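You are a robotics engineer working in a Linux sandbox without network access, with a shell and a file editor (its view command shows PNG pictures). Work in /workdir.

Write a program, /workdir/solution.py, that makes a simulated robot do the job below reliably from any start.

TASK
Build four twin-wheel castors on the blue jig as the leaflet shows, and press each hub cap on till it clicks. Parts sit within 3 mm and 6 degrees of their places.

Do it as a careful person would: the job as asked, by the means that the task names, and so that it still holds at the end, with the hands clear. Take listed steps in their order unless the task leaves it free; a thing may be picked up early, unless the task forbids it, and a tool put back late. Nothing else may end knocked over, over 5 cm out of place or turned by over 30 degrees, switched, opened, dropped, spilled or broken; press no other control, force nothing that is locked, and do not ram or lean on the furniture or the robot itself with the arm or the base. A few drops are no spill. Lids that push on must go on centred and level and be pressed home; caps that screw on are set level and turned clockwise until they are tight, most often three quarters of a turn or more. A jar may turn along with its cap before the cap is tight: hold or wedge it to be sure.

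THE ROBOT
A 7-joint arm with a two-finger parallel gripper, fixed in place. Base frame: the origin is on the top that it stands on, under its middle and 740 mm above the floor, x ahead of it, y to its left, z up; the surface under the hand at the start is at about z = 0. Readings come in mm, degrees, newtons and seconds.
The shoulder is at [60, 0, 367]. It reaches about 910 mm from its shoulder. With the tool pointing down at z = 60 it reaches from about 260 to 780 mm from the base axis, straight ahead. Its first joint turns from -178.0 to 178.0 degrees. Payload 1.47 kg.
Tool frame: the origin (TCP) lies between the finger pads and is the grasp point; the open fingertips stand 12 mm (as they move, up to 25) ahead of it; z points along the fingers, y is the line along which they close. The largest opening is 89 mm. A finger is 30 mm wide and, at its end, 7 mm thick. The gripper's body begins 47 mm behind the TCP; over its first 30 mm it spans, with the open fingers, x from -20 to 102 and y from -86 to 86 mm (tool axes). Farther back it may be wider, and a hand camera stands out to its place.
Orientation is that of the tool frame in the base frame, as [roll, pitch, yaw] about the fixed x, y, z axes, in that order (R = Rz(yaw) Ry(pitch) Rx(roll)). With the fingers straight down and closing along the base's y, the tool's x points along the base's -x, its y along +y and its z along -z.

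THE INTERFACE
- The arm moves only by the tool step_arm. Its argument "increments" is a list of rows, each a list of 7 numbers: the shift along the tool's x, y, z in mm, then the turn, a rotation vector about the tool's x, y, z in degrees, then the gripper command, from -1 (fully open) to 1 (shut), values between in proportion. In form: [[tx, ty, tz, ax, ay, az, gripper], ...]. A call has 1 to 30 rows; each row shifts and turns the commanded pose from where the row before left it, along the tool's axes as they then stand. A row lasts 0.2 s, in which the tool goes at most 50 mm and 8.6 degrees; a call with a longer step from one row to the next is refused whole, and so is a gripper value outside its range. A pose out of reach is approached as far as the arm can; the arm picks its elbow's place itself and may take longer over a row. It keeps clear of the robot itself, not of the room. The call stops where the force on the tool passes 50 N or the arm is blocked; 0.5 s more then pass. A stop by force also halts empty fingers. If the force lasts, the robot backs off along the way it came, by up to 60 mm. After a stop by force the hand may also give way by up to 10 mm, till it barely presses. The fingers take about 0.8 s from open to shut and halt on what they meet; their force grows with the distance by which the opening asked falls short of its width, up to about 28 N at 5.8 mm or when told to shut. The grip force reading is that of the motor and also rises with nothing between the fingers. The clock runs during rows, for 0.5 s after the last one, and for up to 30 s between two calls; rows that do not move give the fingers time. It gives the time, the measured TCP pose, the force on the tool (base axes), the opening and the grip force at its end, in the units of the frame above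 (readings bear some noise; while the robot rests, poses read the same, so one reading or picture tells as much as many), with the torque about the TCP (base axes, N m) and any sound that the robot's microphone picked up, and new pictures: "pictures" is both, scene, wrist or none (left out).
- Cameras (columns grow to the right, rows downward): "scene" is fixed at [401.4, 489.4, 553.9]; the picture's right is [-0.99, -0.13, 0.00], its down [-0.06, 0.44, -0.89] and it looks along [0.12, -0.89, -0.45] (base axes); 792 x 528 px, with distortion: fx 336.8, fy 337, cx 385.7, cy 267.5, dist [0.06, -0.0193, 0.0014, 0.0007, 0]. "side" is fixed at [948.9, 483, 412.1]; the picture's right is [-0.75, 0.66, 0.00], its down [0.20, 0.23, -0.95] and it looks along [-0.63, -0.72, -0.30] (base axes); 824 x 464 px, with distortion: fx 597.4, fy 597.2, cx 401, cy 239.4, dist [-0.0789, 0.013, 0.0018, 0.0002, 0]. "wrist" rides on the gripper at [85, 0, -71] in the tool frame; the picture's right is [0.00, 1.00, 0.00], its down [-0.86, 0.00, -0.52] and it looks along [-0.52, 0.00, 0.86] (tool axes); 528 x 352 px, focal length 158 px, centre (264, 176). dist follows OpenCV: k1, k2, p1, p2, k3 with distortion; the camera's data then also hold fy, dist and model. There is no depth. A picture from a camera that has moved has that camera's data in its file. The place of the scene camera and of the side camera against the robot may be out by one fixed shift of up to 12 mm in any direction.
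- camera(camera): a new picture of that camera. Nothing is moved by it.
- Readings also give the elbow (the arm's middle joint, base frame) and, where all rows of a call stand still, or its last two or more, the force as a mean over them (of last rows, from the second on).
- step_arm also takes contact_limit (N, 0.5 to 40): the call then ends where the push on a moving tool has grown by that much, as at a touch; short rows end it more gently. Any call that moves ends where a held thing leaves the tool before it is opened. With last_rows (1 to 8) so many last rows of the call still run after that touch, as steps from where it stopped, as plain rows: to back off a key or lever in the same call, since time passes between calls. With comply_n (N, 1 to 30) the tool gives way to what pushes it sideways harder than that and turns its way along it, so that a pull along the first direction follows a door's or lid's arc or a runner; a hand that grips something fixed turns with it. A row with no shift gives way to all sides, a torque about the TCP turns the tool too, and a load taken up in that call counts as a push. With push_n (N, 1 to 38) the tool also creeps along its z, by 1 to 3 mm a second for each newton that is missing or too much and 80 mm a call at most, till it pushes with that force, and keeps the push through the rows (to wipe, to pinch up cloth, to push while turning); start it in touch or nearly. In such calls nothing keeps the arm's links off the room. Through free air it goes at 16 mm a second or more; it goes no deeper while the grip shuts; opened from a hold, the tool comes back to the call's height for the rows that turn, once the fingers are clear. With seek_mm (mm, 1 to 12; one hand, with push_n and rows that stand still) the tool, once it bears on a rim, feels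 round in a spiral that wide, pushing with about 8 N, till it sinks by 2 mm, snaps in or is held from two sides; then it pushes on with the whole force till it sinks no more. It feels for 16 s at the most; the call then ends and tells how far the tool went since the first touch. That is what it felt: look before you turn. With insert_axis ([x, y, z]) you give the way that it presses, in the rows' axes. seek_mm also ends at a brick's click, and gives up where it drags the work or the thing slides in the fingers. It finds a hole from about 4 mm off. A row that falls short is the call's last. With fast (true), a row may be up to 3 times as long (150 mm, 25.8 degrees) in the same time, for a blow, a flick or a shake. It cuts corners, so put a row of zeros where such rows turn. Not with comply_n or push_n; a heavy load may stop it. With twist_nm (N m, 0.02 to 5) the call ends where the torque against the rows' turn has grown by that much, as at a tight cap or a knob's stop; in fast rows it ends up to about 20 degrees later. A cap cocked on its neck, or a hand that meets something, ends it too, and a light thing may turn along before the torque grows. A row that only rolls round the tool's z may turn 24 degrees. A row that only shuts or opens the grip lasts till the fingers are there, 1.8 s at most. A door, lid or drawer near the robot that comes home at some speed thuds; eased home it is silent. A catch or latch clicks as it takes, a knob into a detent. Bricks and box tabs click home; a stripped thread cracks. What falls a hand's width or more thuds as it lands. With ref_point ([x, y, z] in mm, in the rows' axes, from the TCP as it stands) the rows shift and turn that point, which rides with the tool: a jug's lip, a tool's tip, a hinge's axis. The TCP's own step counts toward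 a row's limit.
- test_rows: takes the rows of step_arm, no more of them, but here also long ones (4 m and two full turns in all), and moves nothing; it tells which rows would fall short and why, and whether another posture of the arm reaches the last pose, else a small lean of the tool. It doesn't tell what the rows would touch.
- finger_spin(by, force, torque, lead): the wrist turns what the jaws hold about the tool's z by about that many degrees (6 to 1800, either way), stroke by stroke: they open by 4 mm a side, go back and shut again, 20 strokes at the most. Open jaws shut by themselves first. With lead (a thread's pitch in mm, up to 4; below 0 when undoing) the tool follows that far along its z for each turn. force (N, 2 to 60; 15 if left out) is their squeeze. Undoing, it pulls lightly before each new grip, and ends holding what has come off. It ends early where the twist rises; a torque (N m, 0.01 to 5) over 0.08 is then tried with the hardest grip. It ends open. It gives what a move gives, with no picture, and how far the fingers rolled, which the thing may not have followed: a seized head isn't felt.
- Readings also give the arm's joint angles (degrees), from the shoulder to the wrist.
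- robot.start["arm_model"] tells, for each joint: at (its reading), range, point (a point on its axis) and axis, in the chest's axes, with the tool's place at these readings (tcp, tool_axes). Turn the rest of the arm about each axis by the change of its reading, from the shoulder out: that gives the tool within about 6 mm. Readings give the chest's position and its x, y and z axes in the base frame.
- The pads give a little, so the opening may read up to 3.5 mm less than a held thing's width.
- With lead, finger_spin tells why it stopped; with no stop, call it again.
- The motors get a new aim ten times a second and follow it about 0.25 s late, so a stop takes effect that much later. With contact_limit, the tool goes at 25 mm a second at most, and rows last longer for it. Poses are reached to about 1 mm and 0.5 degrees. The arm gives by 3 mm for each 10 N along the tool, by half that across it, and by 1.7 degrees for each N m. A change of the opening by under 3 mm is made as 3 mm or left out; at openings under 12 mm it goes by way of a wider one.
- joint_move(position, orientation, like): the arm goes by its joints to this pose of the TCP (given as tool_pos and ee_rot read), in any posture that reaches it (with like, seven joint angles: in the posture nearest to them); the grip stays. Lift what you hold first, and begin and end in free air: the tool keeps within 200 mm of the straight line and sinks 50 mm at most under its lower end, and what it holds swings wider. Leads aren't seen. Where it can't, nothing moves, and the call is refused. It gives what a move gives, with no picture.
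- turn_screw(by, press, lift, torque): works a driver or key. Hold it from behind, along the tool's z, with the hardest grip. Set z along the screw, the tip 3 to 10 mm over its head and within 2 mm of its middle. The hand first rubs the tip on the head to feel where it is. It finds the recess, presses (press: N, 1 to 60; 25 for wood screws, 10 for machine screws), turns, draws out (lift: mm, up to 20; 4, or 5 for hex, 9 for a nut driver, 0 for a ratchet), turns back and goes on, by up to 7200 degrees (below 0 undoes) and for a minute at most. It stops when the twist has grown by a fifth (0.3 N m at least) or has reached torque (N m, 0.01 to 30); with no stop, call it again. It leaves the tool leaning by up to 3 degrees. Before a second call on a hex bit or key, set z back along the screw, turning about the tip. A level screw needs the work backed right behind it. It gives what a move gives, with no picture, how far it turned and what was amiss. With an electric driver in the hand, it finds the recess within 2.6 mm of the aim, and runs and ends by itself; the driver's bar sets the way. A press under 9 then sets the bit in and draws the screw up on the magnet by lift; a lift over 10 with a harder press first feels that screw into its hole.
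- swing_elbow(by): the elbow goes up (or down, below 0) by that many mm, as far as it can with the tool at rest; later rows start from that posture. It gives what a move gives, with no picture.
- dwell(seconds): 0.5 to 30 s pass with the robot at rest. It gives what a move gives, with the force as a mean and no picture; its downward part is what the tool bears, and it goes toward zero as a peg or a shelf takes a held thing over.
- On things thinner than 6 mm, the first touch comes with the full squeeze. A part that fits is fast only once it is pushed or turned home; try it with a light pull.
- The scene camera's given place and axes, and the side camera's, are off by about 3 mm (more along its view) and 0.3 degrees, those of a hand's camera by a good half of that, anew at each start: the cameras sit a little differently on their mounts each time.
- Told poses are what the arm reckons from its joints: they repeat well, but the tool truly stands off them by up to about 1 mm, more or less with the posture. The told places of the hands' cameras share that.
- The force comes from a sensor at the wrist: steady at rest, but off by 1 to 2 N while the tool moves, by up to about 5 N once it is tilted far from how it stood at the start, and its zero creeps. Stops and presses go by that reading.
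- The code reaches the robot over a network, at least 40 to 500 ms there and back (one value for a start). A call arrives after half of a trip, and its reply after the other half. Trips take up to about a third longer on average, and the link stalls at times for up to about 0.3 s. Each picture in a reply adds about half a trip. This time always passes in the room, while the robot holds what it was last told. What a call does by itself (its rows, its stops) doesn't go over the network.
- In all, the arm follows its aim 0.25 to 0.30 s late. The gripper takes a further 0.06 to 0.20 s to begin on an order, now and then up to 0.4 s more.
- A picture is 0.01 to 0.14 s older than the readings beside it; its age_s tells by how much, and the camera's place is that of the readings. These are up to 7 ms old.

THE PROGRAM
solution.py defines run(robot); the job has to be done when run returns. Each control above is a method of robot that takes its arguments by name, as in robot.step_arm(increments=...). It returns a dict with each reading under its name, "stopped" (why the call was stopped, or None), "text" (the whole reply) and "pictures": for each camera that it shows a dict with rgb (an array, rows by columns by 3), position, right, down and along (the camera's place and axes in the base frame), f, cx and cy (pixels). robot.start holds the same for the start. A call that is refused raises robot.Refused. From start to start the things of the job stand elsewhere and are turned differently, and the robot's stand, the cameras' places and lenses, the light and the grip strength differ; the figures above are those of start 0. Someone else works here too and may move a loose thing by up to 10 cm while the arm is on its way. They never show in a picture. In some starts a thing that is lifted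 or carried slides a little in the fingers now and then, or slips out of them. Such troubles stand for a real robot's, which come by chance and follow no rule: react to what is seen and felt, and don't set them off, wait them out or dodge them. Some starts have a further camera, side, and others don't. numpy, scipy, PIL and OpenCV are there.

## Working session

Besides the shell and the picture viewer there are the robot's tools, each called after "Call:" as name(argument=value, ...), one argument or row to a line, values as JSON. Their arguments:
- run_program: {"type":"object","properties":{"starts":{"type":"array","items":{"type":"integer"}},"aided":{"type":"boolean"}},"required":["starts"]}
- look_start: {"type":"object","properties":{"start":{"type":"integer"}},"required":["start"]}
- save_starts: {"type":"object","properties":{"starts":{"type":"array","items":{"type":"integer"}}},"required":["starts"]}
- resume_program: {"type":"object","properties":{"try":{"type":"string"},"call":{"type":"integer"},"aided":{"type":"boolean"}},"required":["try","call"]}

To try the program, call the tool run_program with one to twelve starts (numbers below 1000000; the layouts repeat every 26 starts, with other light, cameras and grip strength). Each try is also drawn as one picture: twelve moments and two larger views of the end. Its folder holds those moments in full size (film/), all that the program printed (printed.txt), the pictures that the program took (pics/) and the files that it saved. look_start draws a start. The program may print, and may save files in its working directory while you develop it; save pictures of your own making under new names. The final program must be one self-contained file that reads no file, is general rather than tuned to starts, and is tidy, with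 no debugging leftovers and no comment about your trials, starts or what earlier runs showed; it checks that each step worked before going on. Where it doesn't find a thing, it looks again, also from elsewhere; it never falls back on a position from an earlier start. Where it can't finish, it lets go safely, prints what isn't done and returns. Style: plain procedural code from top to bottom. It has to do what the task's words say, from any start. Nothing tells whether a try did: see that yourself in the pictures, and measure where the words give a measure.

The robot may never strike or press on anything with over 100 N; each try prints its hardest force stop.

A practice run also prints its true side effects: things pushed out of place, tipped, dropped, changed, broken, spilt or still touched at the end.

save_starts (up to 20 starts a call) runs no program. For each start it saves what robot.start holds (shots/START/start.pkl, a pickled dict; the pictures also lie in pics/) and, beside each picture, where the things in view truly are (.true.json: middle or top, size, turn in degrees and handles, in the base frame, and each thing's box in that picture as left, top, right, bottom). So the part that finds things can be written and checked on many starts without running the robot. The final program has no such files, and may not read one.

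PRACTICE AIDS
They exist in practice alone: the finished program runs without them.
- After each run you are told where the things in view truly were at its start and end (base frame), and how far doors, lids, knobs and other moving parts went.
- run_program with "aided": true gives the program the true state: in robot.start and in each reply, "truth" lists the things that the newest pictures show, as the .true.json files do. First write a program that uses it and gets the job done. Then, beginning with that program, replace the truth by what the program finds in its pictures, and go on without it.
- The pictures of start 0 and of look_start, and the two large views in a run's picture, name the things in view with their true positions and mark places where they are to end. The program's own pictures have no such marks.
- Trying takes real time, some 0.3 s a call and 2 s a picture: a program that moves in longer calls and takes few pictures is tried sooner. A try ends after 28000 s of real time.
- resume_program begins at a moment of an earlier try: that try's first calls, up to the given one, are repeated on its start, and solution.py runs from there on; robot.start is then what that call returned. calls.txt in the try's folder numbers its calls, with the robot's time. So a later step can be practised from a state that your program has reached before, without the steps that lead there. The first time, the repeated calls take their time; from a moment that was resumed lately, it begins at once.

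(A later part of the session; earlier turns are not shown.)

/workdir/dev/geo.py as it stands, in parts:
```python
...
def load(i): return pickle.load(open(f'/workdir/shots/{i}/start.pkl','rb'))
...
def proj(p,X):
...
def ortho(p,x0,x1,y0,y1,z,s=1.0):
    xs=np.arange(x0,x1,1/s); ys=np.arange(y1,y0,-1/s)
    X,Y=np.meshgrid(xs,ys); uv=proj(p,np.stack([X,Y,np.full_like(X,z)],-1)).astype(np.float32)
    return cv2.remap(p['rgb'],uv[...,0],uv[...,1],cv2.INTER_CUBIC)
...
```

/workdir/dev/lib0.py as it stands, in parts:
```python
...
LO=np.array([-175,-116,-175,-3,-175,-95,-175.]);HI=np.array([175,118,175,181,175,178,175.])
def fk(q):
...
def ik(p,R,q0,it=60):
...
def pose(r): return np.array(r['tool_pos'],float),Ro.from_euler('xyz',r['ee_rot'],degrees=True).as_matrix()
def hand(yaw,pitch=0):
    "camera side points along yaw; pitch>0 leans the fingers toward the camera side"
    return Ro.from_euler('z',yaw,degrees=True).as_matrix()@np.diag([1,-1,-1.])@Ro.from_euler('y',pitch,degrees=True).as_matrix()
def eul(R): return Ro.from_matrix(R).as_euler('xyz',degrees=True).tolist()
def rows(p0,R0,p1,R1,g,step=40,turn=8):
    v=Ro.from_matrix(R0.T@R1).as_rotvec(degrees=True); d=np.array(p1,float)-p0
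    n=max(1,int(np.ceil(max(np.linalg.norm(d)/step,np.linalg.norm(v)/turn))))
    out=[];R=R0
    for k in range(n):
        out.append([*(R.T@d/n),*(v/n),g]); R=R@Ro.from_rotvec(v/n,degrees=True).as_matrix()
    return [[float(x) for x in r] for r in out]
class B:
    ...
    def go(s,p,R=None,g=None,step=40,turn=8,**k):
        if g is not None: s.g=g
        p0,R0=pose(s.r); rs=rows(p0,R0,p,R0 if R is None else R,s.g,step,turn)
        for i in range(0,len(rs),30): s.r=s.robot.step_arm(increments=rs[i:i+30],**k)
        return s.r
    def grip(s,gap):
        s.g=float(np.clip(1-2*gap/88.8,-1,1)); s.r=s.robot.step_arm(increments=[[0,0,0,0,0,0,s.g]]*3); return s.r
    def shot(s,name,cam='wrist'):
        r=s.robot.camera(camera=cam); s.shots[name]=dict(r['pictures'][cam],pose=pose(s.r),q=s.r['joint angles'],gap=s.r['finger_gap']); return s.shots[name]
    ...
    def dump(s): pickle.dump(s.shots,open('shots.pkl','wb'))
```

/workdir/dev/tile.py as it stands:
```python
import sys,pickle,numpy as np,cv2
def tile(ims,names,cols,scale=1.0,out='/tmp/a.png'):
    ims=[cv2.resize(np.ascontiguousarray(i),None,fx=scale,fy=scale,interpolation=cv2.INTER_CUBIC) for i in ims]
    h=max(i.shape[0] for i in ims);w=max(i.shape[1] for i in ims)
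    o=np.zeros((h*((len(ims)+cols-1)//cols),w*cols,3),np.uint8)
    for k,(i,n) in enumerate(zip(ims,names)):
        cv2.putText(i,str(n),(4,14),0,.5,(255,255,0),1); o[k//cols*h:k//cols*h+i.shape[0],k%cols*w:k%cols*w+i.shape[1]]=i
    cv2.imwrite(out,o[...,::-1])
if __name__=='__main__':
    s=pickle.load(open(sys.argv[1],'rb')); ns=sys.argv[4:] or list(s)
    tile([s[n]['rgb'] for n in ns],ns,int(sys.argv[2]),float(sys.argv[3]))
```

Call:
run_program(
  starts=[5],
)

```text
start 5: the program ran to its end; ended at 28 s after 35 calls; force stops 0; side effects: none; picture: runs/006_start5/film.png
truly, at the start (base frame, mm): axle pin middle [152.0, 486.0, 39.0], turned 101.0 degrees; orange wheel middle [147.0, 330.0, 17.0], turned 99.0 degrees; orange wheel middle [275.0, 334.0, 17.0], turned 174.0 degrees; castor body middle [362.0, 324.0, 18.0], turned -90.0 degrees; axle pin middle [185.0, -155.0, 39.0], turned -90.0 degrees; orange wheel middle [157.0, 45.0, 17.0], turned 180.0 degrees; orange wheel middle [265.0, 15.0, 17.0], turned -90.0 degrees; castor body middle [362.0, 14.0, 18.0], turned -90.0 degrees; axle pin middle [251.0, 584.0, 8.0], turned 171.0 degrees; orange wheel middle [129.0, 402.0, 14.0], turned -94.0 degrees; orange wheel middle [265.0, 407.0, 17.0], turned -90.0 degrees; castor body middle [384.0, 409.0, 18.0], turned 142.0 degrees; axle pin middle [245.0, -155.0, 39.0], turned -90.0 degrees; orange wheel middle [185.0, -67.0, 17.0], turned -90.0 degrees; orange wheel middle [265.0, -67.0, 17.0], turned -90.0 degrees; castor body middle [362.0, -74.0, 18.0], turned -90.0 degrees
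truly, at the end (base frame, mm): axle pin middle [152.0, 486.0, 39.0], turned 101.0 degrees; orange wheel middle [147.0, 330.0, 17.0], turned 99.0 degrees; orange wheel middle [275.0, 334.0, 17.0], turned 174.0 degrees; castor body middle [362.0, 324.0, 18.0], turned -90.0 degrees; axle pin middle [185.0, -155.0, 39.0], turned -90.0 degrees; orange wheel middle [157.0, 45.0, 17.0], turned 180.0 degrees; orange wheel middle [265.0, 15.0, 17.0], turned -90.0 degrees; castor body middle [362.0, 14.0, 18.0], turned -90.0 degrees; axle pin middle [251.0, 584.0, 8.0], turned 171.0 degrees; orange wheel middle [129.0, 402.0, 14.0], turned -94.0 degrees; orange wheel middle [265.0, 407.0, 17.0], turned -90.0 degrees; castor body middle [384.0, 409.0, 18.0], turned 142.0 degrees; axle pin middle [245.0, -155.0, 39.0], turned -90.0 degrees; orange wheel middle [185.0, -67.0, 17.0], turned -90.0 degrees; orange wheel middle [265.0, -67.0, 17.0], turned -90.0 degrees; castor body middle [362.0, -74.0, 18.0], turned -90.0 degrees
[185, 15, 75] 0 24
no -86 [  71.    5.  -94.  178. -117.   -6.   94.] it found no way there; nothing moved
no -84 [  67.    5.  -90.  177. -119.   -6.   96.] it found no way there; nothing moved
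no -81 [  63.    5.  -86.  177. -121.   -6.   99.] it found no way there; nothing moved
no -32 [  22.    6.  -30.  169. -154.   -7.  148.] it found no way there; nothing moved
no -11 [  13.    6.  -13.  167. -169.   -7.  169.] it found no way there; nothing moved
no 17 [   3.    6.    8.  167.  173.   -7. -163.] it found no way there; nothing moved
[185, 15, 75] 60 61
no -86 [  71.    5.  -94.  178. -117.   -6.   34.] it found no way there; nothing moved
no -24 [  19.    6.  -23.  168. -160.   -7.   96.] it found no way there; nothing moved
no 45 [ -8.   6.  29. 169. 155.  -7. 165.] it found no way there; nothing moved
no 55 [ 166.   -6. -143.  170.  149.   -7.  175.] it found no way there; nothing moved
no 55 [ 166.   -6. -143.  170.  149.   -7.  175.] it found no way there; nothing moved
no 55 [ 166.   -6. -143.  170.  149.   -7.  175.] it found no way there; nothing moved
no 99 [ -55.    5.   92.  177.  118.   -6. -141.] it found no way there; nothing moved
[170, 30, 75] 0 37
no -65 [-105.   -4.   90.  177. -129.   -4.  115.] it found no way there; nothing moved
no 5 [-161.   -5.  172.  169. -174.   -6. -175.] it found no way there; nothing moved
no 5 [  19.    5.   -8.  169. -174.   -6. -175.] it found no way there; nothing moved
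no 5 [-161.   -5.  172.  169. -174.   -6. -175.] it found no way there; nothing moved
no 7 [  18.    5.   -6.  169. -175.   -6. -173.] it found no way there; nothing moved
no 62 [  -6.    4.   39.  172.  151.   -6. -118.] it found no way there; nothing moved
no 98 [131.  -4. -86. 178. 127.  -4. -82.] it found no way there; nothing moved
```

```bash
cd /workdir/dev; python3 -c "
from geo import *
from tile import tile
s=pickle.load(open('../runs/006_start5/shots.pkl','rb'))
ims=[];ns=[]
for n,ax in (('h1',0),('h0',1),('h2',1),('g55',1),('g25',1)):
    p,R=s[n]['pose']; sc=1.9
    a,z=np.meshgrid(np.arange(-130,150,1/sc),np.arange(-260,40,1/sc))
    X=p+a[...,None]*R[:,ax]+z[...,None]*R[:,2]; uv=proj(s[n],X).astype(np.float32)
    im=cv2.convertScaleAbs(cv2.remap(s[n]['rgb'],uv[...,0],uv[...,1],cv2.INTER_CUBIC),alpha=1.3,beta=15)
    for v in range(-120,150,20):
        u=int((v+130)*sc); im[:,u]=im[:,u]*.7+np.array([0,255,0])*.3; cv2.putText(im,str(v),(u-8,im.shape[0]-4),0,.33,(255,0,0))
    for v in range(-240,40,20):
        u=int((v+260)*sc); im[u]=im[u]*.7+np.array([0,255,0])*.3; cv2.putText(im,str(v),(0,u),0,.33,(255,0,0))
    ims.append(im);ns.append(n+str(np.round((s[n]['position']-p)@R)))
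ims.append(cv2.resize(s['h1']['rgb'],None,fx=.64,fy=.64));ns.append('')
tile(ims,ns,3,1)
"
```

```text
(no output)
```

View /tmp/a.png

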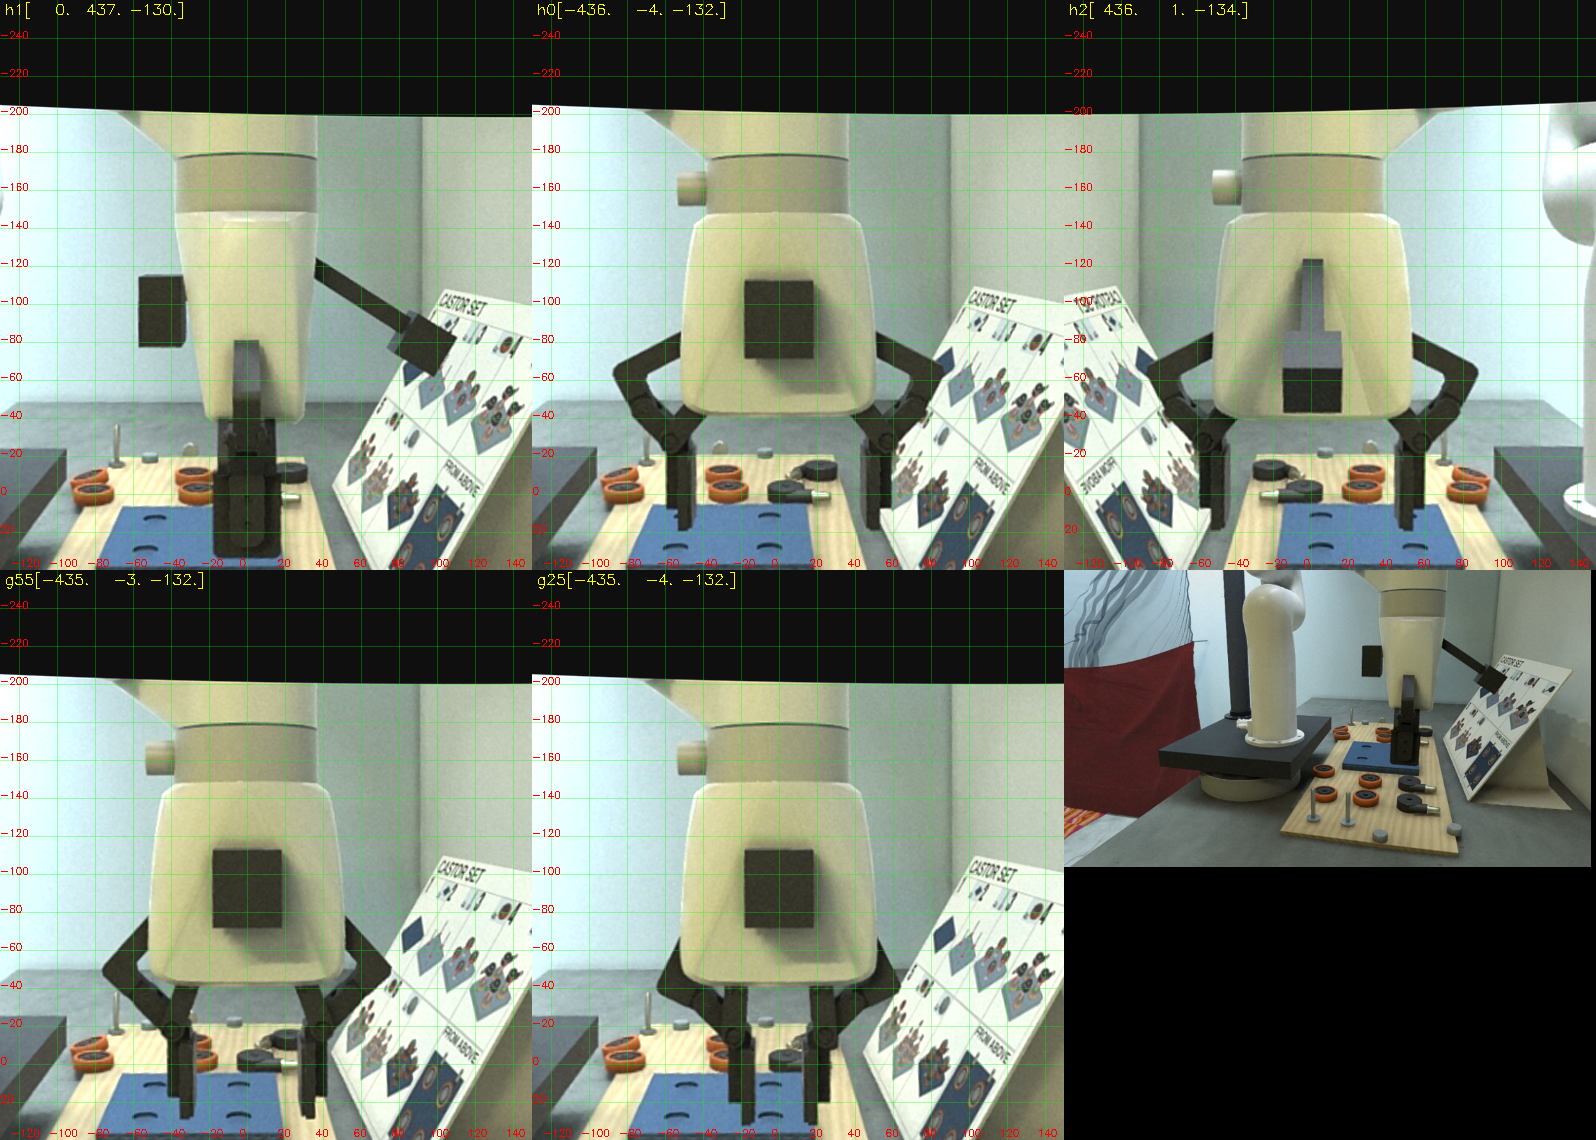

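```bash
cd /workdir/dev; cat >> lib0.py <<'EOF'
def canon(p,R):
    az=np.degrees(np.arctan2(p[1],p[0]-60)); yaw=np.degrees(np.arctan2(R[1,0],R[0,0]))
    q=np.array([az,10,0,140,0,30,(az-yaw+180)%360-180]); q,ok=ik(np.array(p,float),R,q); return q[0],ok[0]
EOF
cat > /workdir/solution.py <<'EOF'
import sys,os,re
sys.path.insert(0,'/workdir/dev')
from lib0 import *
def run(robot):
    b=B(robot)
    def jm(P,R,q=None):
        q=canon(P,R)[0] if q is None else q
        try:
            t=b.r['time']; b.r=robot.joint_move(position=list(P),orientation=eul(R),like=q.tolist()); print('JM',P,q.round(),'->',b.r['joint angles'],b.r['tool_pos'],b.r['stopped'],round(b.r['time']-t,1)); return True
        except robot.Refused as e: print('JM no',P,q.round(),e)
    def probe(a,z,R,name):
        p0,R0=pose(b.r); a=np.array(a,float);z=np.array(z,float)
        lo,hi=0,1; why=''
        for _ in range(7):
            m=(lo+hi)/2
            r=robot.test_rows(increments=rows(p0,R0,a,R,b.g,400,200)+rows(a,R,a+(z-a)*m,R,b.g,400,200))
            if 'would fall short' in r: hi=m; why=r['text']
            else: lo=m
        print(name,(a+(z-a)*lo).round(1),why[17:200])
    jm([300,250,200],hand(40))
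    for g in (88.8,25):
        b.grip(g); print('gap',g)
        probe([250,280,60],[100,280,60],hand(0),'free')
        probe([100,330,120],[100,200,120],hand(90),'plate side, finger backs z120')
        probe([100,330,60],[100,200,60],hand(90),'plate side, body z60')
        probe([100,330,10],[100,200,10],hand(90),'plate side, box z10')
        probe([100,330,30],[100,200,30],hand(0),'plate side, knuckle z30')
        probe([110,190,200],[110,190,80],hand(60),'plate top')
    b.grip(62)
    jm([300,0,200],hand(0))
    for z in (30,60,100,150,200):
        for yaw,pitch in ((0,0),(0,-20),(90,0),(150,0),(150,30)):
            probe([300,0,z],[140,0,z],hand(yaw,pitch),f'front z{z} {yaw} {pitch}')
    rng=np.random.default_rng(0)
    for P,yaw in (([215,15,75],0),([200,15,75],0),([232,15,130],0)):
        R=hand(yaw); q,ok=ik(np.array(P,float),R,rng.uniform(LO,HI,(600,7)),100); q=q[ok]
        W=fk(q)[2][:,5]; psi=np.degrees(np.arctan2(W[:,1]-P[1],W[:,0]-P[0])); E=fk(q)[2][:,3]
        k=(E[:,2]>450)&(q[:,3]<180)&(q[:,1]>0); q=q[k]; psi=psi[k]
        for i in np.argsort(psi)[::max(1,len(q)//6)]: jm(P,R,q[i])
EOF
```

```text
(no output)
```

Call:
run_program(
  starts=[18],
)

```text
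start 18: the program ran to its end; ended at 54 s after 285 calls; force stops 0; side effects: none; picture: runs/007_start18/film.png
truly, at the start (base frame, mm): axle pin middle [386.0, 88.0, 8.0], turned 176.0 degrees; orange wheel middle [132.0, -162.0, 15.0], turned -165.0 degrees; orange wheel middle [265.0, -175.0, 17.0], turned -90.0 degrees; castor body middle [362.0, -176.0, 18.0], turned -90.0 degrees; axle pin middle [185.0, -655.0, 39.0], turned -90.0 degrees; orange wheel middle [153.0, -435.0, 17.0], turned -4.0 degrees; orange wheel middle [265.0, -485.0, 17.0], turned -90.0 degrees; castor body middle [368.0, -484.0, 18.0], turned 140.0 degrees; axle pin middle [334.0, 97.0, 8.0], turned -160.0 degrees; orange wheel middle [159.0, -65.0, 17.0], turned -143.0 degrees; orange wheel middle [264.0, -21.0, 17.0], turned 98.0 degrees; castor body middle [362.0, -88.0, 18.0], turned -90.0 degrees; axle pin middle [245.0, -655.0, 39.0], turned -90.0 degrees; orange wheel middle [185.0, -567.0, 17.0], turned -90.0 degrees; orange wheel middle [265.0, -567.0, 17.0], turned -90.0 degrees; castor body middle [362.0, -574.0, 18.0], turned -90.0 degrees
truly, at the end (base frame, mm): axle pin middle [386.0, 88.0, 8.0], turned 176.0 degrees; orange wheel middle [132.0, -162.0, 15.0], turned -165.0 degrees; orange wheel middle [265.0, -175.0, 17.0], turned -90.0 degrees; castor body middle [362.0, -176.0, 18.0], turned -90.0 degrees; axle pin middle [185.0, -655.0, 39.0], turned -90.0 degrees; orange wheel middle [153.0, -435.0, 17.0], turned -4.0 degrees; orange wheel middle [265.0, -485.0, 17.0], turned -90.0 degrees; castor body middle [368.0, -484.0, 18.0], turned 140.0 degrees; axle pin middle [334.0, 97.0, 8.0], turned -160.0 degrees; orange wheel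 middle [159.0, -65.0, 17.0], turned -143.0 degrees; orange wheel middle [264.0, -21.0, 17.0], turned 98.0 degrees; castor body middle [362.0, -88.0, 18.0], turned -90.0 degrees; axle pin middle [245.0, -655.0, 39.0], turned -90.0 degrees; orange wheel middle [185.0, -567.0, 17.0], turned -90.0 degrees; orange wheel middle [265.0, -567.0, 17.0], turned -90.0 degrees; castor body middle [362.0, -574.0, 18.0], turned -90.0 degrees
] -> [72.6, 39.2, -83.5, 176.3, -88.0, -38.7, 78.4] [214.5, 14.7, 75.1] None 12.5
JM [215, 15, 75] [  63.   14.  -81.  174. -104.  -14.   86.] -> [62.3, 13.7, -80.7, 174.3, -104.2, -14.0, 86.6] [214.7, 15.2, 75.0] None 1.2
JM [215, 15, 75] [  30.    9.  -40.  166. -141.   -9.  131.] -> [32.6, 9.1, -44.3, 166.3, -137.9, -9.5, 126.9] [214.8, 15.5, 75.4] None 1.6
JM [215, 15, 75] [  16.    9.  -19.  162. -161.   -9.  159.] -> [20.1, 9.2, -25.5, 163.3, -154.6, -9.2, 149.7] [214.9, 15.4, 75.1] None 1.3
JM [215, 15, 75] [  -1.    9.   12.  162.  168.   -9. -157.] -> [-9.4, 9.2, 26.6, 163.5, 153.3, -9.3, -136.6] [214.5, 14.6, 75.1] None 6.9
JM no [215, 15, 75] [ -28.    9.   53.  168.  130.  -10. -105.] it found no way there; nothing moved
JM no [215, 15, 75] [-64.  57.  80. 176.  83. -56. -69.] it found no way there; nothing moved
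JM [200, 15, 75] [ 73.  13. -94. 179. -97. -13.  76.] -> [73.7, 12.3, -95.2, 179.7, -96.5, -12.4, 74.7] [199.6, 15.2, 75.0] None 6.0
JM [200, 15, 75] [  71.   10.  -93.  178. -102.  -10.   80.] -> [71.5, 10.6, -93.4, 178.7, -100.5, -10.8, 78.5] [199.9, 15.2, 75.1] None 0.8
JM [200, 15, 75] [  19.    8.  -23.  166. -158.   -8.  153.] -> [23.2, 7.6, -32.2, 166.8, -148.7, -8.0, 140.0] [200.3, 15.1, 75.0] None 2.1
JM [200, 15, 75] [  12.    8.  -11.  164. -170.   -8.  171.] -> [23.2, 7.6, -32.3, 166.9, -148.7, -8.0, 139.9] [200.1, 15.1, 74.9] None 1.1
JM no [200, 15, 75] [ -23.    7.   50.  170.  136.   -8. -110.] it found no way there; nothing moved
JM no [200, 15, 75] [-56.   9.  90. 177. 106.  -9. -72.] it found no way there; nothing moved
JM no [200, 15, 75] [-63.  48.  83. 179.  83. -48. -63.] it found no way there; nothing moved
JM [232, 15, 130] [ 83.  74. -96. 171. -99. -75.  92.] -> [82.7, 70.8, -96.9, 170.9, -99.9, -72.2, 92.4] [232.7, 15.3, 130.3] None 2.6
JM [232, 15, 130] [  91.   31. -105.  166. -124.  -37.  113.] -> [89.4, 34.1, -104.4, 166.9, -120.9, -39.4, 109.8] [232.2, 14.8, 129.9] None 1.5
JM [232, 15, 130] [ 105.    9. -109.  160. -159.  -24.  157.] -> [100.4, 12.5, -106.8, 160.8, -151.5, -25.9, 147.2] [231.9, 15.1, 130.5] None 1.5
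JM no [232, 15, 130] [-104.    5.  114.  159.  167.  -24. -158.] it found no way there; nothing moved
JM no [232, 15, 130] [ -80.   34.  105.  167.  121.  -39. -100.] it found no way there; nothing moved
JM no [232, 15, 130] [-77.  47. 102. 169. 111. -50. -90.] it found no way there; nothing moved
JM no [232, 15, 130] [-73.  71.  97. 171. 100. -72. -82.] it found no way there; nothing moved
```

```bash
cd /workdir/runs; cat $(ls -d 0*_start18 | tail -1)/printed.txt | sed 's/(1 is at the shoulder)//; s/no clear posture reaches the last pose from here/NOPOST/; s/about the base axes//; s/it does with the tool turned by/lean/' | cut -c1-210 | head -52
```

```text
JM [300, 250, 200] [ 46. -11.   0. 152.   0.  39.   6.] -> [46.3, -10.9, 0.0, 152.1, -0.2, 39.1, 6.2] [299.6, 250.2, 199.5] None 3.0
gap 88.8
free [144.5 280.   60. ]  row 2 (row 2: the arm would meet the robot's body; short by 4.0 mm and 0.0 degrees; NOPOST; lean [-11.0, -11.0, 0
plate side, finger backs z120 [100. 201. 120.] 
plate side, body z60 [100.  231.5  60. ]  row 2 (row 2: the arm would meet the robot's body; short by 3.0 mm and 0.0 degrees; NOPOST; lean [-11.0, -11.0, 0
plate side, box z10 [100.  269.1  10. ]  row 2 (row 2: the arm would meet the robot's body; short by 4.0 mm and 0.0 degrees; NOPOST; lean [-11.0, -11.0, 0
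plate side, knuckle z30 [100.  300.5  30. ]  row 2 (row 2: the arm would meet the robot's body; short by 4.0 mm and 0.0 degrees; NOPOST; lean [-11.0, -11.0, 0
plate top [110.  190.  117.5]  row 2 (row 2: the arm would meet the robot's body; short by 10.0 mm and 0.0 degrees; NOPOST)
gap 25
free [101.2 280.   60. ] 
plate side, finger backs z120 [100.  229.5 120. ]  row 2 (row 2: the arm would meet the robot's body; short by 4.0 mm and 0.0 degrees; NOPOST; lean [15.0, 0.0, 0.0]
plate side, body z60 [100.  231.5  60. ]  row 2 (row 2: the arm would meet the robot's body; short by 3.0 mm and 0.0 degrees; NOPOST; lean [-11.0, -11.0, 0
plate side, box z10 [100.  269.1  10. ]  row 2 (row 2: the arm would meet the robot's body; short by 4.0 mm and 0.0 degrees; NOPOST; lean [-11.0, -11.0, 0
plate side, knuckle z30 [100.  278.2  30. ]  row 2 (row 2: the arm would meet the robot's body; short by 3.0 mm and 0.0 degrees; NOPOST; lean [-11.0, -11.0, 0
plate top [110.  190.  128.8]  row 2 (row 2: the arm would meet the robot's body; short by 3.0 mm and 0.0 degrees; NOPOST)
JM [300, 0, 200] [  0. -37.   0. 172.   0.  45.   0.] -> [0.2, -37.0, -0.6, 171.7, -0.1, 45.2, -0.3] [300.0, -0.5, 200.2] None 1.7
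front z30 0 0 [197.5   0.   30. ]  row 2 (row 2: the arm would meet the robot's body; short by 4.0 mm and 0.0 degrees; NOPOST; lean [-11.0, 11.0, 0.
front z30 0 -20 [166.2   0.   30. ]  row 2 (row 2: the arm would meet the robot's body; short by 4.0 mm and 0.0 degrees; NOPOST; lean [-10.0, 11.0, 4.
front z30 90 0 [215.   0.  30.]  row 2 (row 2: the arm would meet the robot's body; short by 4.0 mm and 0.0 degrees; NOPOST; lean [0.0, 15.0, 0.0]
front z30 150 0 [231.2   0.   30. ]  row 2 (row 2: the arm would meet the robot's body; short by 12.0 mm and 0.0 degrees; NOPOST; lean [-13.0, 8.0, 0.
front z30 150 30 [191.2   0.   30. ]  row 2 (row 2: the arm would meet the robot's body; short by 3.0 mm and 0.0 degrees; NOPOST; lean [-11.0, 7.0, 7.0
front z60 0 0 [196.2   0.   60. ]  row 2 (row 2: the arm would meet the robot's body; short by 4.0 mm and 0.0 degrees; NOPOST; lean [-11.0, 11.0, 0.
front z60 0 -20 [165.   0.  60.]  row 2 (row 2: joint 4 at its end ; short by 7.0 mm and 0.0 degrees; NOPOST; lean [14.0, 0.0
front z60 90 0 [218.8   0.   60. ]  row 2 (row 2: the arm would meet the robot's body; short by 4.0 mm and 0.0 degrees; NOPOST; lean [0.0, 15.0, 0.0]
front z60 150 0 [223.8   0.   60. ]  row 2 (row 2: the arm would meet the robot's body; short by 4.0 mm and 0.0 degrees; NOPOST; lean [-13.0, 8.0, 0.0
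front z60 150 30 [182.5   0.   60. ]  row 2 (row 2: the arm would meet the robot's body; short by 4.0 mm and 0.0 degrees; NOPOST; lean [-11.0, 7.0, 7.0
front z100 0 0 [230.   0. 100.]  row 2 (row 2: the arm would meet the robot's body; short by 22.0 mm and 0.0 degrees; another posture of the arm reaches the last pose)
front z100 0 -20 [161.2   0.  100. ]  row 2 (row 2: joint 4 at its end ; short by 19.0 mm and 0.0 degrees; NOPOST)
front z100 90 0 [230.   0. 100.]  row 2 (row 2: the arm would meet the robot's body; short by 22.0 mm and 0.0 degrees; another posture of the arm reaches the last pose)
front z100 150 0 [230.   0. 100.]  row 2 (row 2: the arm would meet the robot's body; short by 22.0 mm and 0.0 degrees; another posture of the arm reaches the last pose)
front z100 150 30 [177.5   0.  100. ]  row 2 (row 2: the arm would meet the robot's body; short by 4.0 mm and 0.0 degrees; NOPOST; lean [-11.0, 7.0, 7.0
front z150 0 0 [225.   0. 150.]  row 2 (row 2: joint 4 at its end ; short by 7.0 mm and 0.0 degrees; another posture of the arm reaches the last pose)
front z150 0 -20 [158.8   0.  150. ]  row 2 (row 2: the arm would meet the robot's body; short by 6.0 mm and 0.0 degrees; NOPOST)
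front z150 90 0 [225.   0. 150.]  row 2 (row 2: joint 4 at its end ; short by 7.0 mm and 0.0 degrees; another posture of the arm reaches the last pose)
front z150 150 0 [225.   0. 150.]  row 2 (row 2: joint 4 at its end ; short by 7.0 mm and 0.0 degrees; another posture of the arm reaches the last pose)
front z150 150 30 [177.5   0.  150. ]  row 2 (row 2: the arm would meet the robot's body; short by 4.0 mm and 0.0 degrees; NOPOST; lean [-11.0, 7.0, 7.0
front z200 0 0 [195.   0. 200.]  row 2 (row 2: joint 2, 4 at its end ; short by 4.0 mm and 0.0 degrees; another posture of the arm reaches the last pose)
front z200 0 -20 [151.2   0.  200. ]  row 2 (row 2: the arm would meet the robot's body; short by 4.0 mm and 0.0 degrees; another posture of the arm reaches the last pose)
front z200 90 0 [195.   0. 200.]  row 2 (row 2: joint 2, 4 at its end ; short by 5.0 mm and 0.0 degrees; NOPOST; lean [0.0, 1
front z200 150 0 [210.   0. 200.]  row 2 (row 2: the arm would meet the robot's body; short by 4.0 mm and 0.0 degrees; another posture of the arm reaches the last pose)
front z200 150 30 [173.8   0.  200. ]  row 2 (row 2: the arm would meet the robot's body; short by 4.0 mm and 0.0 degrees; another posture of the arm reaches the last pose)
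JM [215, 15, 75] [ 73.  42. -83. 176. -87. -42.  78.] -> [72.6, 39.2, -83.5, 176.3, -88.0, -38.7, 78.4] [214.5, 14.7, 75.1] None 12.5
JM [215, 15, 75] [  63.   14.  -81.  174. -104.  -14.   86.] -> [62.3, 13.7, -80.7, 174.3, -104.2, -14.0, 86.6] [214.7, 15.2, 75.0] None 1.2
JM [215, 15, 75] [  30.    9.  -40.  166. -141.   -9.  131.] -> [32.6, 9.1, -44.3, 166.3, -137.9, -9.5, 126.9] [214.8, 15.5, 75.4] None 1.6
JM [215, 15, 75] [  16.    9.  -19.  162. -161.   -9.  159.] -> [20.1, 9.2, -25.5, 163.3, -154.6, -9.2, 149.7] [214.9, 15.4, 75.1] None 1.3
JM [215, 15, 75] [  -1.    9.   12.  162.  168.   -9. -157.] -> [-9.4, 9.2, 26.6, 163.5, 153.3, -9.3, -136.6] [214.5, 14.6, 75.1] None 6.9
JM no [215, 15, 75] [ -28.    9.   53.  168.  130.  -10. -105.] it found no way there; nothing moved
JM no [215, 15, 75] [-64.  57.  80. 176.  83. -56. -69.] it found no way there; nothing moved
JM [200, 15, 75] [ 73.  13. -94. 179. -97. -13.  76.] -> [73.7, 12.3, -95.2, 179.7, -96.5, -12.4, 74.7] [199.6, 15.2, 75.0] None 6.0
JM [200, 15, 75] [  71.   10.  -93.  178. -102.  -10.   80.] -> [71.5, 10.6, -93.4, 178.7, -100.5, -10.8, 78.5] [199.9, 15.2, 75.1] None 0.8
JM [200, 15, 75] [  19.    8.  -23.  166. -158.   -8.  153.] -> [23.2, 7.6, -32.2, 166.8, -148.7, -8.0, 140.0] [200.3, 15.1, 75.0] None 2.1
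JM [200, 15, 75] [  12.    8.  -11.  164. -170.   -8.  171.] -> [23.2, 7.6, -32.3, 166.9, -148.7, -8.0, 139.9] [200.1, 15.1, 74.9] None 1.1
```

```bash
cd /workdir/dev; python3 -c "
from geo import *
from tile import tile
s=pickle.load(open('../runs/004_start3/shots.pkl','rb'))
def o(n,c,z,h=36,sc=6.5):
    im=cv2.convertScaleAbs(ortho(s[n],c[0]-h,c[0]+h,c[1]-h,c[1]+h,z,sc),alpha=1.7)
    for v in range(-30,31,10):
        u=int((v+h)*sc); im[:8,u]=im[-8:,u]=im[u,:8]=im[u,-8:]=(0,255,0); im[u,int(h*sc)-2:int(h*sc)+3]=(0,255,0); im[int(h*sc)-2:int(h*sc)+3,u]=(0,255,0)
    return im
def vert(n,c,h=36,sc=6.5):
    d=np.array(c)-s[n]['position'][:2]; d/=np.linalg.norm(d); a,z=np.meshgrid(np.arange(-h,h,1/sc),np.arange(2*h+2,2,-1/sc))
    uv=proj(s[n],np.stack([c[0]+a*d[1],c[1]-a*d[0],z],-1)).astype(np.float32)
    im=cv2.convertScaleAbs(cv2.remap(s[n]['rgb'],uv[...,0],uv[...,1],cv2.INTER_CUBIC),alpha=1.7)
    for v in range(10,71,10): im[int((2*h+2-v)*sc),:20]=(0,255,0)
    for v in range(-30,31,10): im[:10,int((v+h)*sc)]=(0,255,0)
    return im
ims=[o('wheel',(276,325),24),o('body',(276,325),24),o('leaf1',(362,14),27,44,5.3),o('body',(334,421),18,44,5.3),o('jigB',(232.5,217.5),24),vert('pin',(245,522)),o('cap',(372,535),21),o('pin',(165,548),12)]
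tile(ims,['wheel','wheel2','body','body z18','pocket','pin','cap','cap2'],4,1)
"
```

```text
(no output)
```

View /tmp/a.png

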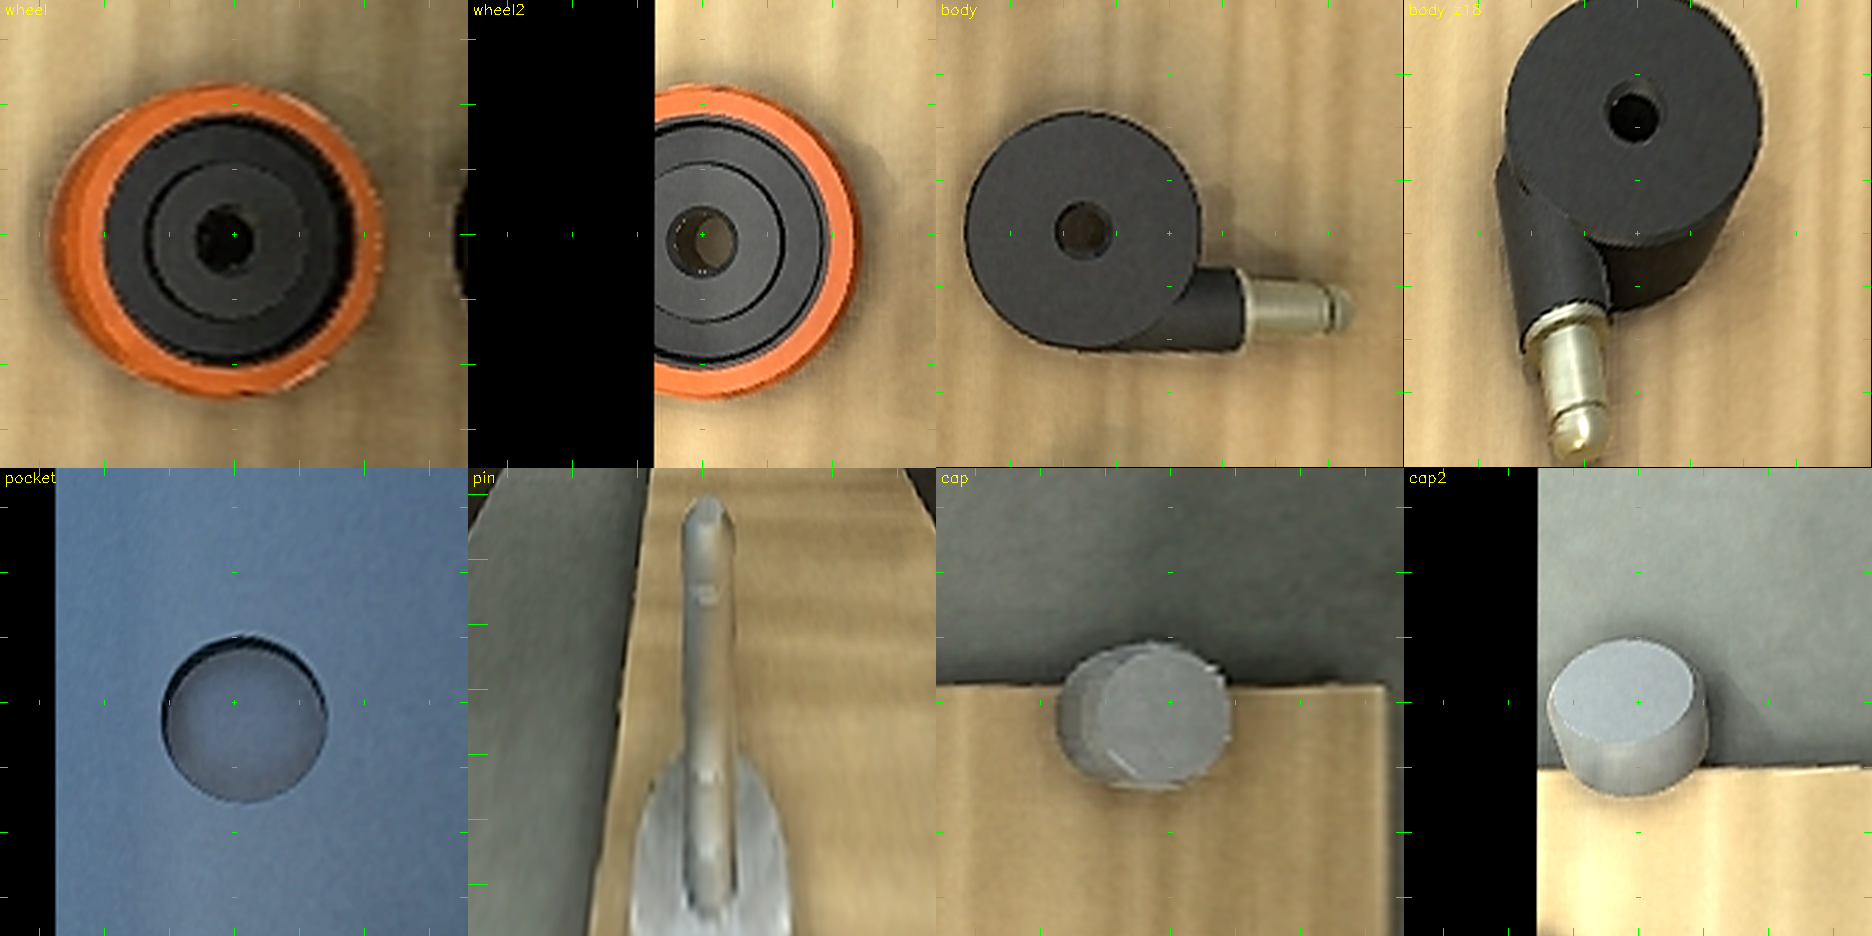

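```bash
cd /workdir/dev; cat > /workdir/solution.py <<'EOF'
import sys,os,re
sys.path.insert(0,'/workdir/dev')
from lib0 import *
def run(robot):
    b=B(robot)
    def s(t):
        r=b.r; print(t,r['time'],r['tool_pos'],r['ee_rot'],'F',r['force'],'gap',r['finger_gap'],r['finger_force'],r['stopped'],{k:v for k,v in r.items() if k not in ('time','tool_pos','ee_rot','force','finger_gap','finger_force','joint angles','stopped','text','pictures','elbow','chest position','chest axes','wrist_torque',"joints allow a turn about the tool's z of",'mean force')})
    def raw(rs,**k): b.r=robot.step_arm(increments=rs,**k)
    b.go([300,300,250],hand(180)); q=canon([300,300,200],hand(45))[0]
    b.r=robot.joint_move(position=[300,300,200],orientation=eul(hand(45)),like=q.tolist()); s('jm')
    b.r=robot.dwell(seconds=1); s('dwell')
    for d in (0,0,0.3,0.3,0.3,-0.3,-0.3,-0.3,10,-10,10,-10):
        raw([[0,0,d,0,0,0,-1]]); print(d,b.r['tool_pos'],end=' | ')
    print()
    P=np.array([326,216.]); R=hand(45)
    def pick(x,y,z,R,op,n):
        b.go([x,y,150],R); b.grip(op); b.go([x,y,z+45]); b.shot(n+'pre'); b.go([x,y,z],step=10); b.go([x,y,z]); s(n+' down'); b.grip(0); s(n+' grip'); b.go([x,y,150],step=20); b.shot(n+'held')
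    def place(z0,z1,R,op,n,dx=0):
        b.go([*P,150],R); b.go([P[0]+dx,P[1],z0]); b.go([P[0]+dx,P[1],z0]); b.shot(n+'above'); s(n+' above')
        b.go([P[0]+dx,P[1],z1-3],step=1.5,contact_limit=4); s(n+' contact'); b.shot(n+'in')
    def leave(op,n):
        b.grip(op); s(n+' open'); p=pose(b.r)[0]; b.go([p[0],p[1],130],step=20); b.shot(n+'after')
    pick(245,522,9+24+25,R,30,'pin'); place(20+49+15,20+49,R,30,'pin'); leave(24,'pin')
    pick(276,325,9+3+22.4,R,66,'w1'); place(80+25.4+3,24+25.4+14,R,62,'w1',2); b.go([*pose(b.r)[0][:2],24+25.4-2],step=1,contact_limit=4); s('w1 seat'); leave(62,'w1')
    pick(344.5,325,9+3+23.3,hand(0),62,'body'); place(80+26.3+3,39+26.3,hand(0),58,'body'); leave(58,'body')
    pick(234,449,9+3+22.4,R,66,'w2'); place(80+25.4+3,57+25.4,R,62,'w2'); leave(62,'w2')
    pick(371,533,9+3+25,hand(90),40,'cap'); place(80+28+3,72+28,hand(90),36,'cap')
    for k in range(12):
        raw([[0,0,1,0,0,0,1]]); s('press')
        if abs(b.r['force'][2])>38: break
    b.shot('pressed'); b.go(pose(b.r)[0]+[0,0,abs(b.r['force'][2])*.3]); s('relax'); leave(36,'cap')
    b.dump()
EOF
```

```text
(no output)
```

Call:
run_program(
  starts=[3],
)

```text
start 3: the program ran to its end; ended at 148 s after 122 calls; force stops 0; side effects: none; picture: runs/008_start3/film.png
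truly, at the start (base frame, mm): axle pin middle [144.0, 501.0, 39.0], turned -24.0 degrees; orange wheel middle [166.0, 313.0, 17.0], turned 150.0 degrees; orange wheel middle [276.0, 325.0, 17.0], turned -36.0 degrees; castor body middle [362.0, 324.0, 18.0], turned -90.0 degrees; axle pin middle [185.0, -155.0, 39.0], turned -90.0 degrees; orange wheel middle [191.0, 29.0, 17.0], turned -144.0 degrees; orange wheel middle [265.0, 15.0, 17.0], turned -90.0 degrees; castor body middle [362.0, 14.0, 18.0], turned -90.0 degrees; axle pin middle [245.0, 522.0, 39.0], turned -145.0 degrees; orange wheel middle [135.0, 430.0, 15.0], turned -7.0 degrees; orange wheel middle [234.0, 449.0, 17.0], turned 145.0 degrees; castor body middle [334.0, 421.0, 18.0], turned -171.0 degrees; axle pin middle [245.0, -155.0, 39.0], turned -90.0 degrees; orange wheel middle [185.0, -67.0, 17.0], turned -90.0 degrees; orange wheel middle [265.0, -67.0, 17.0], turned -90.0 degrees; castor body middle [362.0, -74.0, 18.0], turned -90.0 degrees
truly, at the end (base frame, mm): axle pin middle [144.0, 501.0, 39.0], turned -24.0 degrees; orange wheel middle [166.0, 313.0, 17.0], turned 150.0 degrees; orange wheel middle [327.0, 216.0, 33.0], turned -42.0 degrees; castor body middle [343.0, 216.0, 50.0], turned -89.0 degrees; axle pin middle [185.0, -155.0, 39.0], turned -90.0 degrees; orange wheel middle [191.0, 29.0, 17.0], turned -144.0 degrees; orange wheel middle [265.0, 15.0, 17.0], turned -90.0 degrees; castor body middle [362.0, 14.0, 18.0], turned -90.0 degrees; axle pin middle [326.0, 216.0, 51.0], turned -146.0 degrees; orange wheel middle [135.0, 430.0, 15.0], turned -7.0 degrees; orange wheel middle [327.0, 216.0, 66.0], turned 145.0 degrees; castor body middle [334.0, 421.0,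 18.0], turned -171.0 degrees; axle pin middle [245.0, -155.0, 39.0], turned -90.0 degrees; orange wheel middle [185.0, -67.0, 17.0], turned -90.0 degrees; orange wheel middle [265.0, -67.0, 17.0], turned -90.0 degrees; castor body middle [362.0, -74.0, 18.0], turned -90.0 degrees
] [180.0, 0.1, 45.0] F [0.1, 0.6, 0.5] gap 49.7 27.6 stopped in row 18: the force on the tool changed by as much as was asked; the commanded pose now lies on the row's line, as far along as the tool got {'stopped in row 18': "the force on the tool changed by as much as was asked; the commanded pose now lies on the row's line, as far along as the tool got"}
w2 open 113.4 [326.4, 215.7, 84.0] [180.0, 0.1, 45.1] F [0.0, 0.4, 0.0] gap 61.9 0.0 None {}
cap down 122.7 [371.1, 532.1, 36.2] [180.0, 0.1, 90.0] F [0.2, 0.8, -0.1] gap 40.0 0.0 None {}
cap grip 124.3 [372.0, 532.4, 36.2] [180.0, 0.1, 90.0] F [0.1, 0.9, 0.2] gap 24.1 27.9 None {}
cap above 132.0 [325.5, 215.1, 111.5] [180.0, -0.1, 89.9] F [0.3, 0.5, 0.0] gap 24.1 27.7 None {}
cap contact 134.4 [325.7, 215.8, 103.1] [180.0, -0.1, 90.0] F [0.6, 0.2, 0.7] gap 24.1 28.2 stopped in row 8: the force on the tool changed by as much as was asked; the commanded pose now lies on the row's line, as far along as the tool got {'stopped in row 8': "the force on the tool changed by as much as was asked; the commanded pose now lies on the row's line, as far along as the tool got"}
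press 135.4 [325.8, 215.8, 103.0] [180.0, -0.1, 90.0] F [0.1, -0.3, 2.9] gap 24.1 28.0 None {}
press 136.3 [326.7, 215.7, 103.0] [180.0, 0.0, 90.0] F [-0.7, -0.7, 6.0] gap 24.1 27.3 None {}
press 137.1 [326.4, 216.3, 102.9] [179.9, 0.0, 89.9] F [-0.4, -1.7, 8.2] gap 24.1 27.7 None {}
press 137.9 [326.7, 216.3, 102.8] [179.9, -0.1, 90.0] F [-1.2, -1.5, 11.2] gap 24.1 27.6 None {}
press 138.8 [327.3, 216.7, 102.8] [179.9, -0.2, 90.0] F [-2.1, -1.8, 14.5] gap 24.1 27.6 None {}
press 139.7 [327.2, 217.6, 102.7] [179.8, -0.2, 90.0] F [-2.4, -1.8, 16.6] gap 24.1 27.9 None {}
press 140.5 [328.3, 217.9, 102.5] [179.7, -0.4, 90.0] F [-2.6, -1.3, 18.9] gap 24.1 28.2 None {}
press 141.4 [328.6, 218.3, 102.1] [179.6, -0.4, 90.0] F [-2.7, -1.1, 20.3] gap 24.1 27.9 None {}
press 142.2 [328.2, 218.5, 101.8] [179.6, -0.4, 90.0] F [-2.2, -1.2, 20.5] gap 23.8 27.8 None {}
press 143.1 [328.5, 218.7, 101.0] [179.5, -0.4, 90.0] F [-2.3, -1.5, 21.7] gap 23.8 27.8 None {}
press 143.9 [327.1, 218.1, 100.0] [179.9, -0.3, 90.0] F [-4.0, -2.7, 23.9] gap 23.8 27.9 None {'heard': 'snap'}
press 144.7 [327.5, 218.3, 99.9] [-180.0, -0.2, 90.0] F [-4.9, -3.6, 27.3] gap 23.8 27.4 None {}
relax 145.8 [326.1, 217.6, 100.2] [179.8, -0.5, 90.0] F [0.8, 1.9, 2.8] gap 23.8 27.8 None {}
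cap open 147.2 [325.6, 215.9, 99.1] [-179.8, -0.3, 90.0] F [0.1, 0.6, -0.4] gap 36.4 0.0 None {}
```

```bash
cd /workdir/dev; head -28 ../runs/008_start3/printed.txt | cut -c1-420 | sed 's/: the force on the tool changed.*//'; python3 -c "
import pickle,cv2
from tile import tile
s=pickle.load(open('../runs/008_start3/shots.pkl','rb'))
ns=['pinheld','pinabove','pinin','pinafter','w1above','w1in','bodyheld','bodyabove','w2after','capheld','capabove','capafter']
tile([cv2.convertScaleAbs(s[n]['rgb'][110:290,164:364],alpha=1.6) for n in ns],ns,4,2.2)"
```

```text
jm 4.7 [300.1, 300.0, 199.8] [179.9, 0.1, 45.0] F [0.5, 0.6, -0.3] gap 88.9 0.0 None {}
dwell 6.3 [300.1, 299.9, 199.8] [179.9, 0.1, 45.0] F [0.5, 0.6, -0.2] gap 88.9 0.0 None {}
0 [300.1, 299.9, 199.8] | 0 [300.1, 299.9, 199.8] | 0.3 [300.1, 299.9, 199.8] | 0.3 [300.1, 299.9, 199.8] | 0.3 [300.1, 299.9, 199.8] | -0.3 [300.1, 299.9, 199.8] | -0.3 [300.1, 299.9, 199.8] | -0.3 [300.1, 299.9, 199.8] | 10 [299.7, 299.9, 190.0] | -10 [299.7, 299.6, 200.2] | 10 [299.5, 299.8, 190.3] | -10 [300.0, 299.9, 200.1] | 
pin down 23.9 [244.3, 522.3, 57.2] [-179.8, 0.1, 45.0] F [0.1, 0.5, -0.2] gap 30.2 0.0 None {}
pin grip 25.5 [244.4, 522.3, 57.1] [-179.8, 0.1, 45.0] F [0.0, 0.3, 0.0] gap 7.9 28.4 None {}
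pin above 31.5 [326.0, 216.0, 84.1] [179.9, 0.2, 45.1] F [0.2, 0.4, -0.5] gap 7.9 27.9 None {}
pin contact 34.4 [325.8, 216.1, 72.6] [179.7, -0.2, 45.1] F [0.2, 0.3, -0.2] gap 7.9 28.0 stopped in row 11
pin open 36.0 [325.8, 216.1, 72.6] [179.7, -0.2, 45.1] F [0.3, 0.4, 0.0] gap 23.8 0.0 None {}
w1 down 44.6 [275.8, 324.2, 34.7] [-179.7, 0.1, 45.1] F [0.2, 0.5, 0.1] gap 66.2 0.1 None {}
w1 grip 46.2 [275.9, 324.3, 34.8] [-179.7, 0.1, 45.1] F [0.2, 0.6, 0.2] gap 50.0 27.9 None {}
w1 above 51.6 [328.0, 215.9, 109.1] [179.9, 0.1, 44.6] F [0.3, 0.5, -0.5] gap 50.0 28.0 None {}
w1 contact 59.8 [327.2, 215.8, 59.2] [-180.0, 0.1, 44.8] F [-2.6, 1.5, 1.3] gap 50.0 28.1 None {}
w1 seat 62.6 [326.5, 215.8, 52.0] [179.9, 0.0, 44.7] F [-2.5, -0.3, 1.2] gap 50.0 28.2 stopped in row 10
w1 open 64.0 [327.7, 215.1, 52.0] [179.9, 0.0, 44.7] F [0.3, 0.5, -0.1] gap 61.9 0.1 None {}
body down 72.4 [344.6, 324.8, 34.9] [-180.0, 0.1, 0.3] F [0.2, 0.7, 0.0] gap 61.9 0.1 None {}
body grip 74.0 [344.5, 325.0, 35.7] [-180.0, 0.0, 0.3] F [0.2, 0.6, -0.1] gap 47.9 27.6 None {}
body above 79.3 [326.1, 216.2, 109.1] [-180.0, -0.1, -0.1] F [0.1, 0.5, -0.4] gap 47.9 27.1 None {}
body contact 87.3 [325.4, 215.6, 67.5] [179.9, -0.1, -0.1] F [0.2, 0.5, 0.2] gap 47.9 27.6 stopped in row 2
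body open 88.9 [326.4, 215.9, 67.4] [179.9, -0.1, -0.1] F [0.5, 0.3, -0.1] gap 57.6 0.0 None {}
w2 down 98.7 [234.3, 448.9, 34.0] [179.9, 0.2, 45.0] F [0.3, 0.6, 0.0] gap 65.5 0.0 None {}
w2 grip 100.4 [234.6, 448.4, 34.1] [179.9, 0.1, 45.1] F [0.0, 0.9, 0.1] gap 49.7 27.4 None {}
w2 above 107.3 [326.0, 215.0, 107.7] [180.0, 0.1, 45.0] F [0.1, 1.0, -0.3] gap 49.7 27.6 None {}
w2 contact 111.8 [326.4, 215.7, 84.1] [180.0, 0.1, 45.0] F [0.1, 0.6, 0.5] gap 49.7 27.6 stopped in row 18
w2 open 113.4 [326.4, 215.7, 84.0] [180.0, 0.1, 45.1] F [0.0, 0.4, 0.0] gap 61.9 0.0 None {}
cap down 122.7 [371.1, 532.1, 36.2] [180.0, 0.1, 90.0] F [0.2, 0.8, -0.1] gap 40.0 0.0 None {}
cap grip 124.3 [372.0, 532.4, 36.2] [180.0, 0.1, 90.0] F [0.1, 0.9, 0.2] gap 24.1 27.9 None {}
cap above 132.0 [325.5, 215.1, 111.5] [180.0, -0.1, 89.9] F [0.3, 0.5, 0.0] gap 24.1 27.7 None {}
cap contact 134.4 [325.7, 215.8, 103.1] [180.0, -0.1, 90.0] F [0.6, 0.2, 0.7] gap 24.1 28.2 stopped in row 8
```

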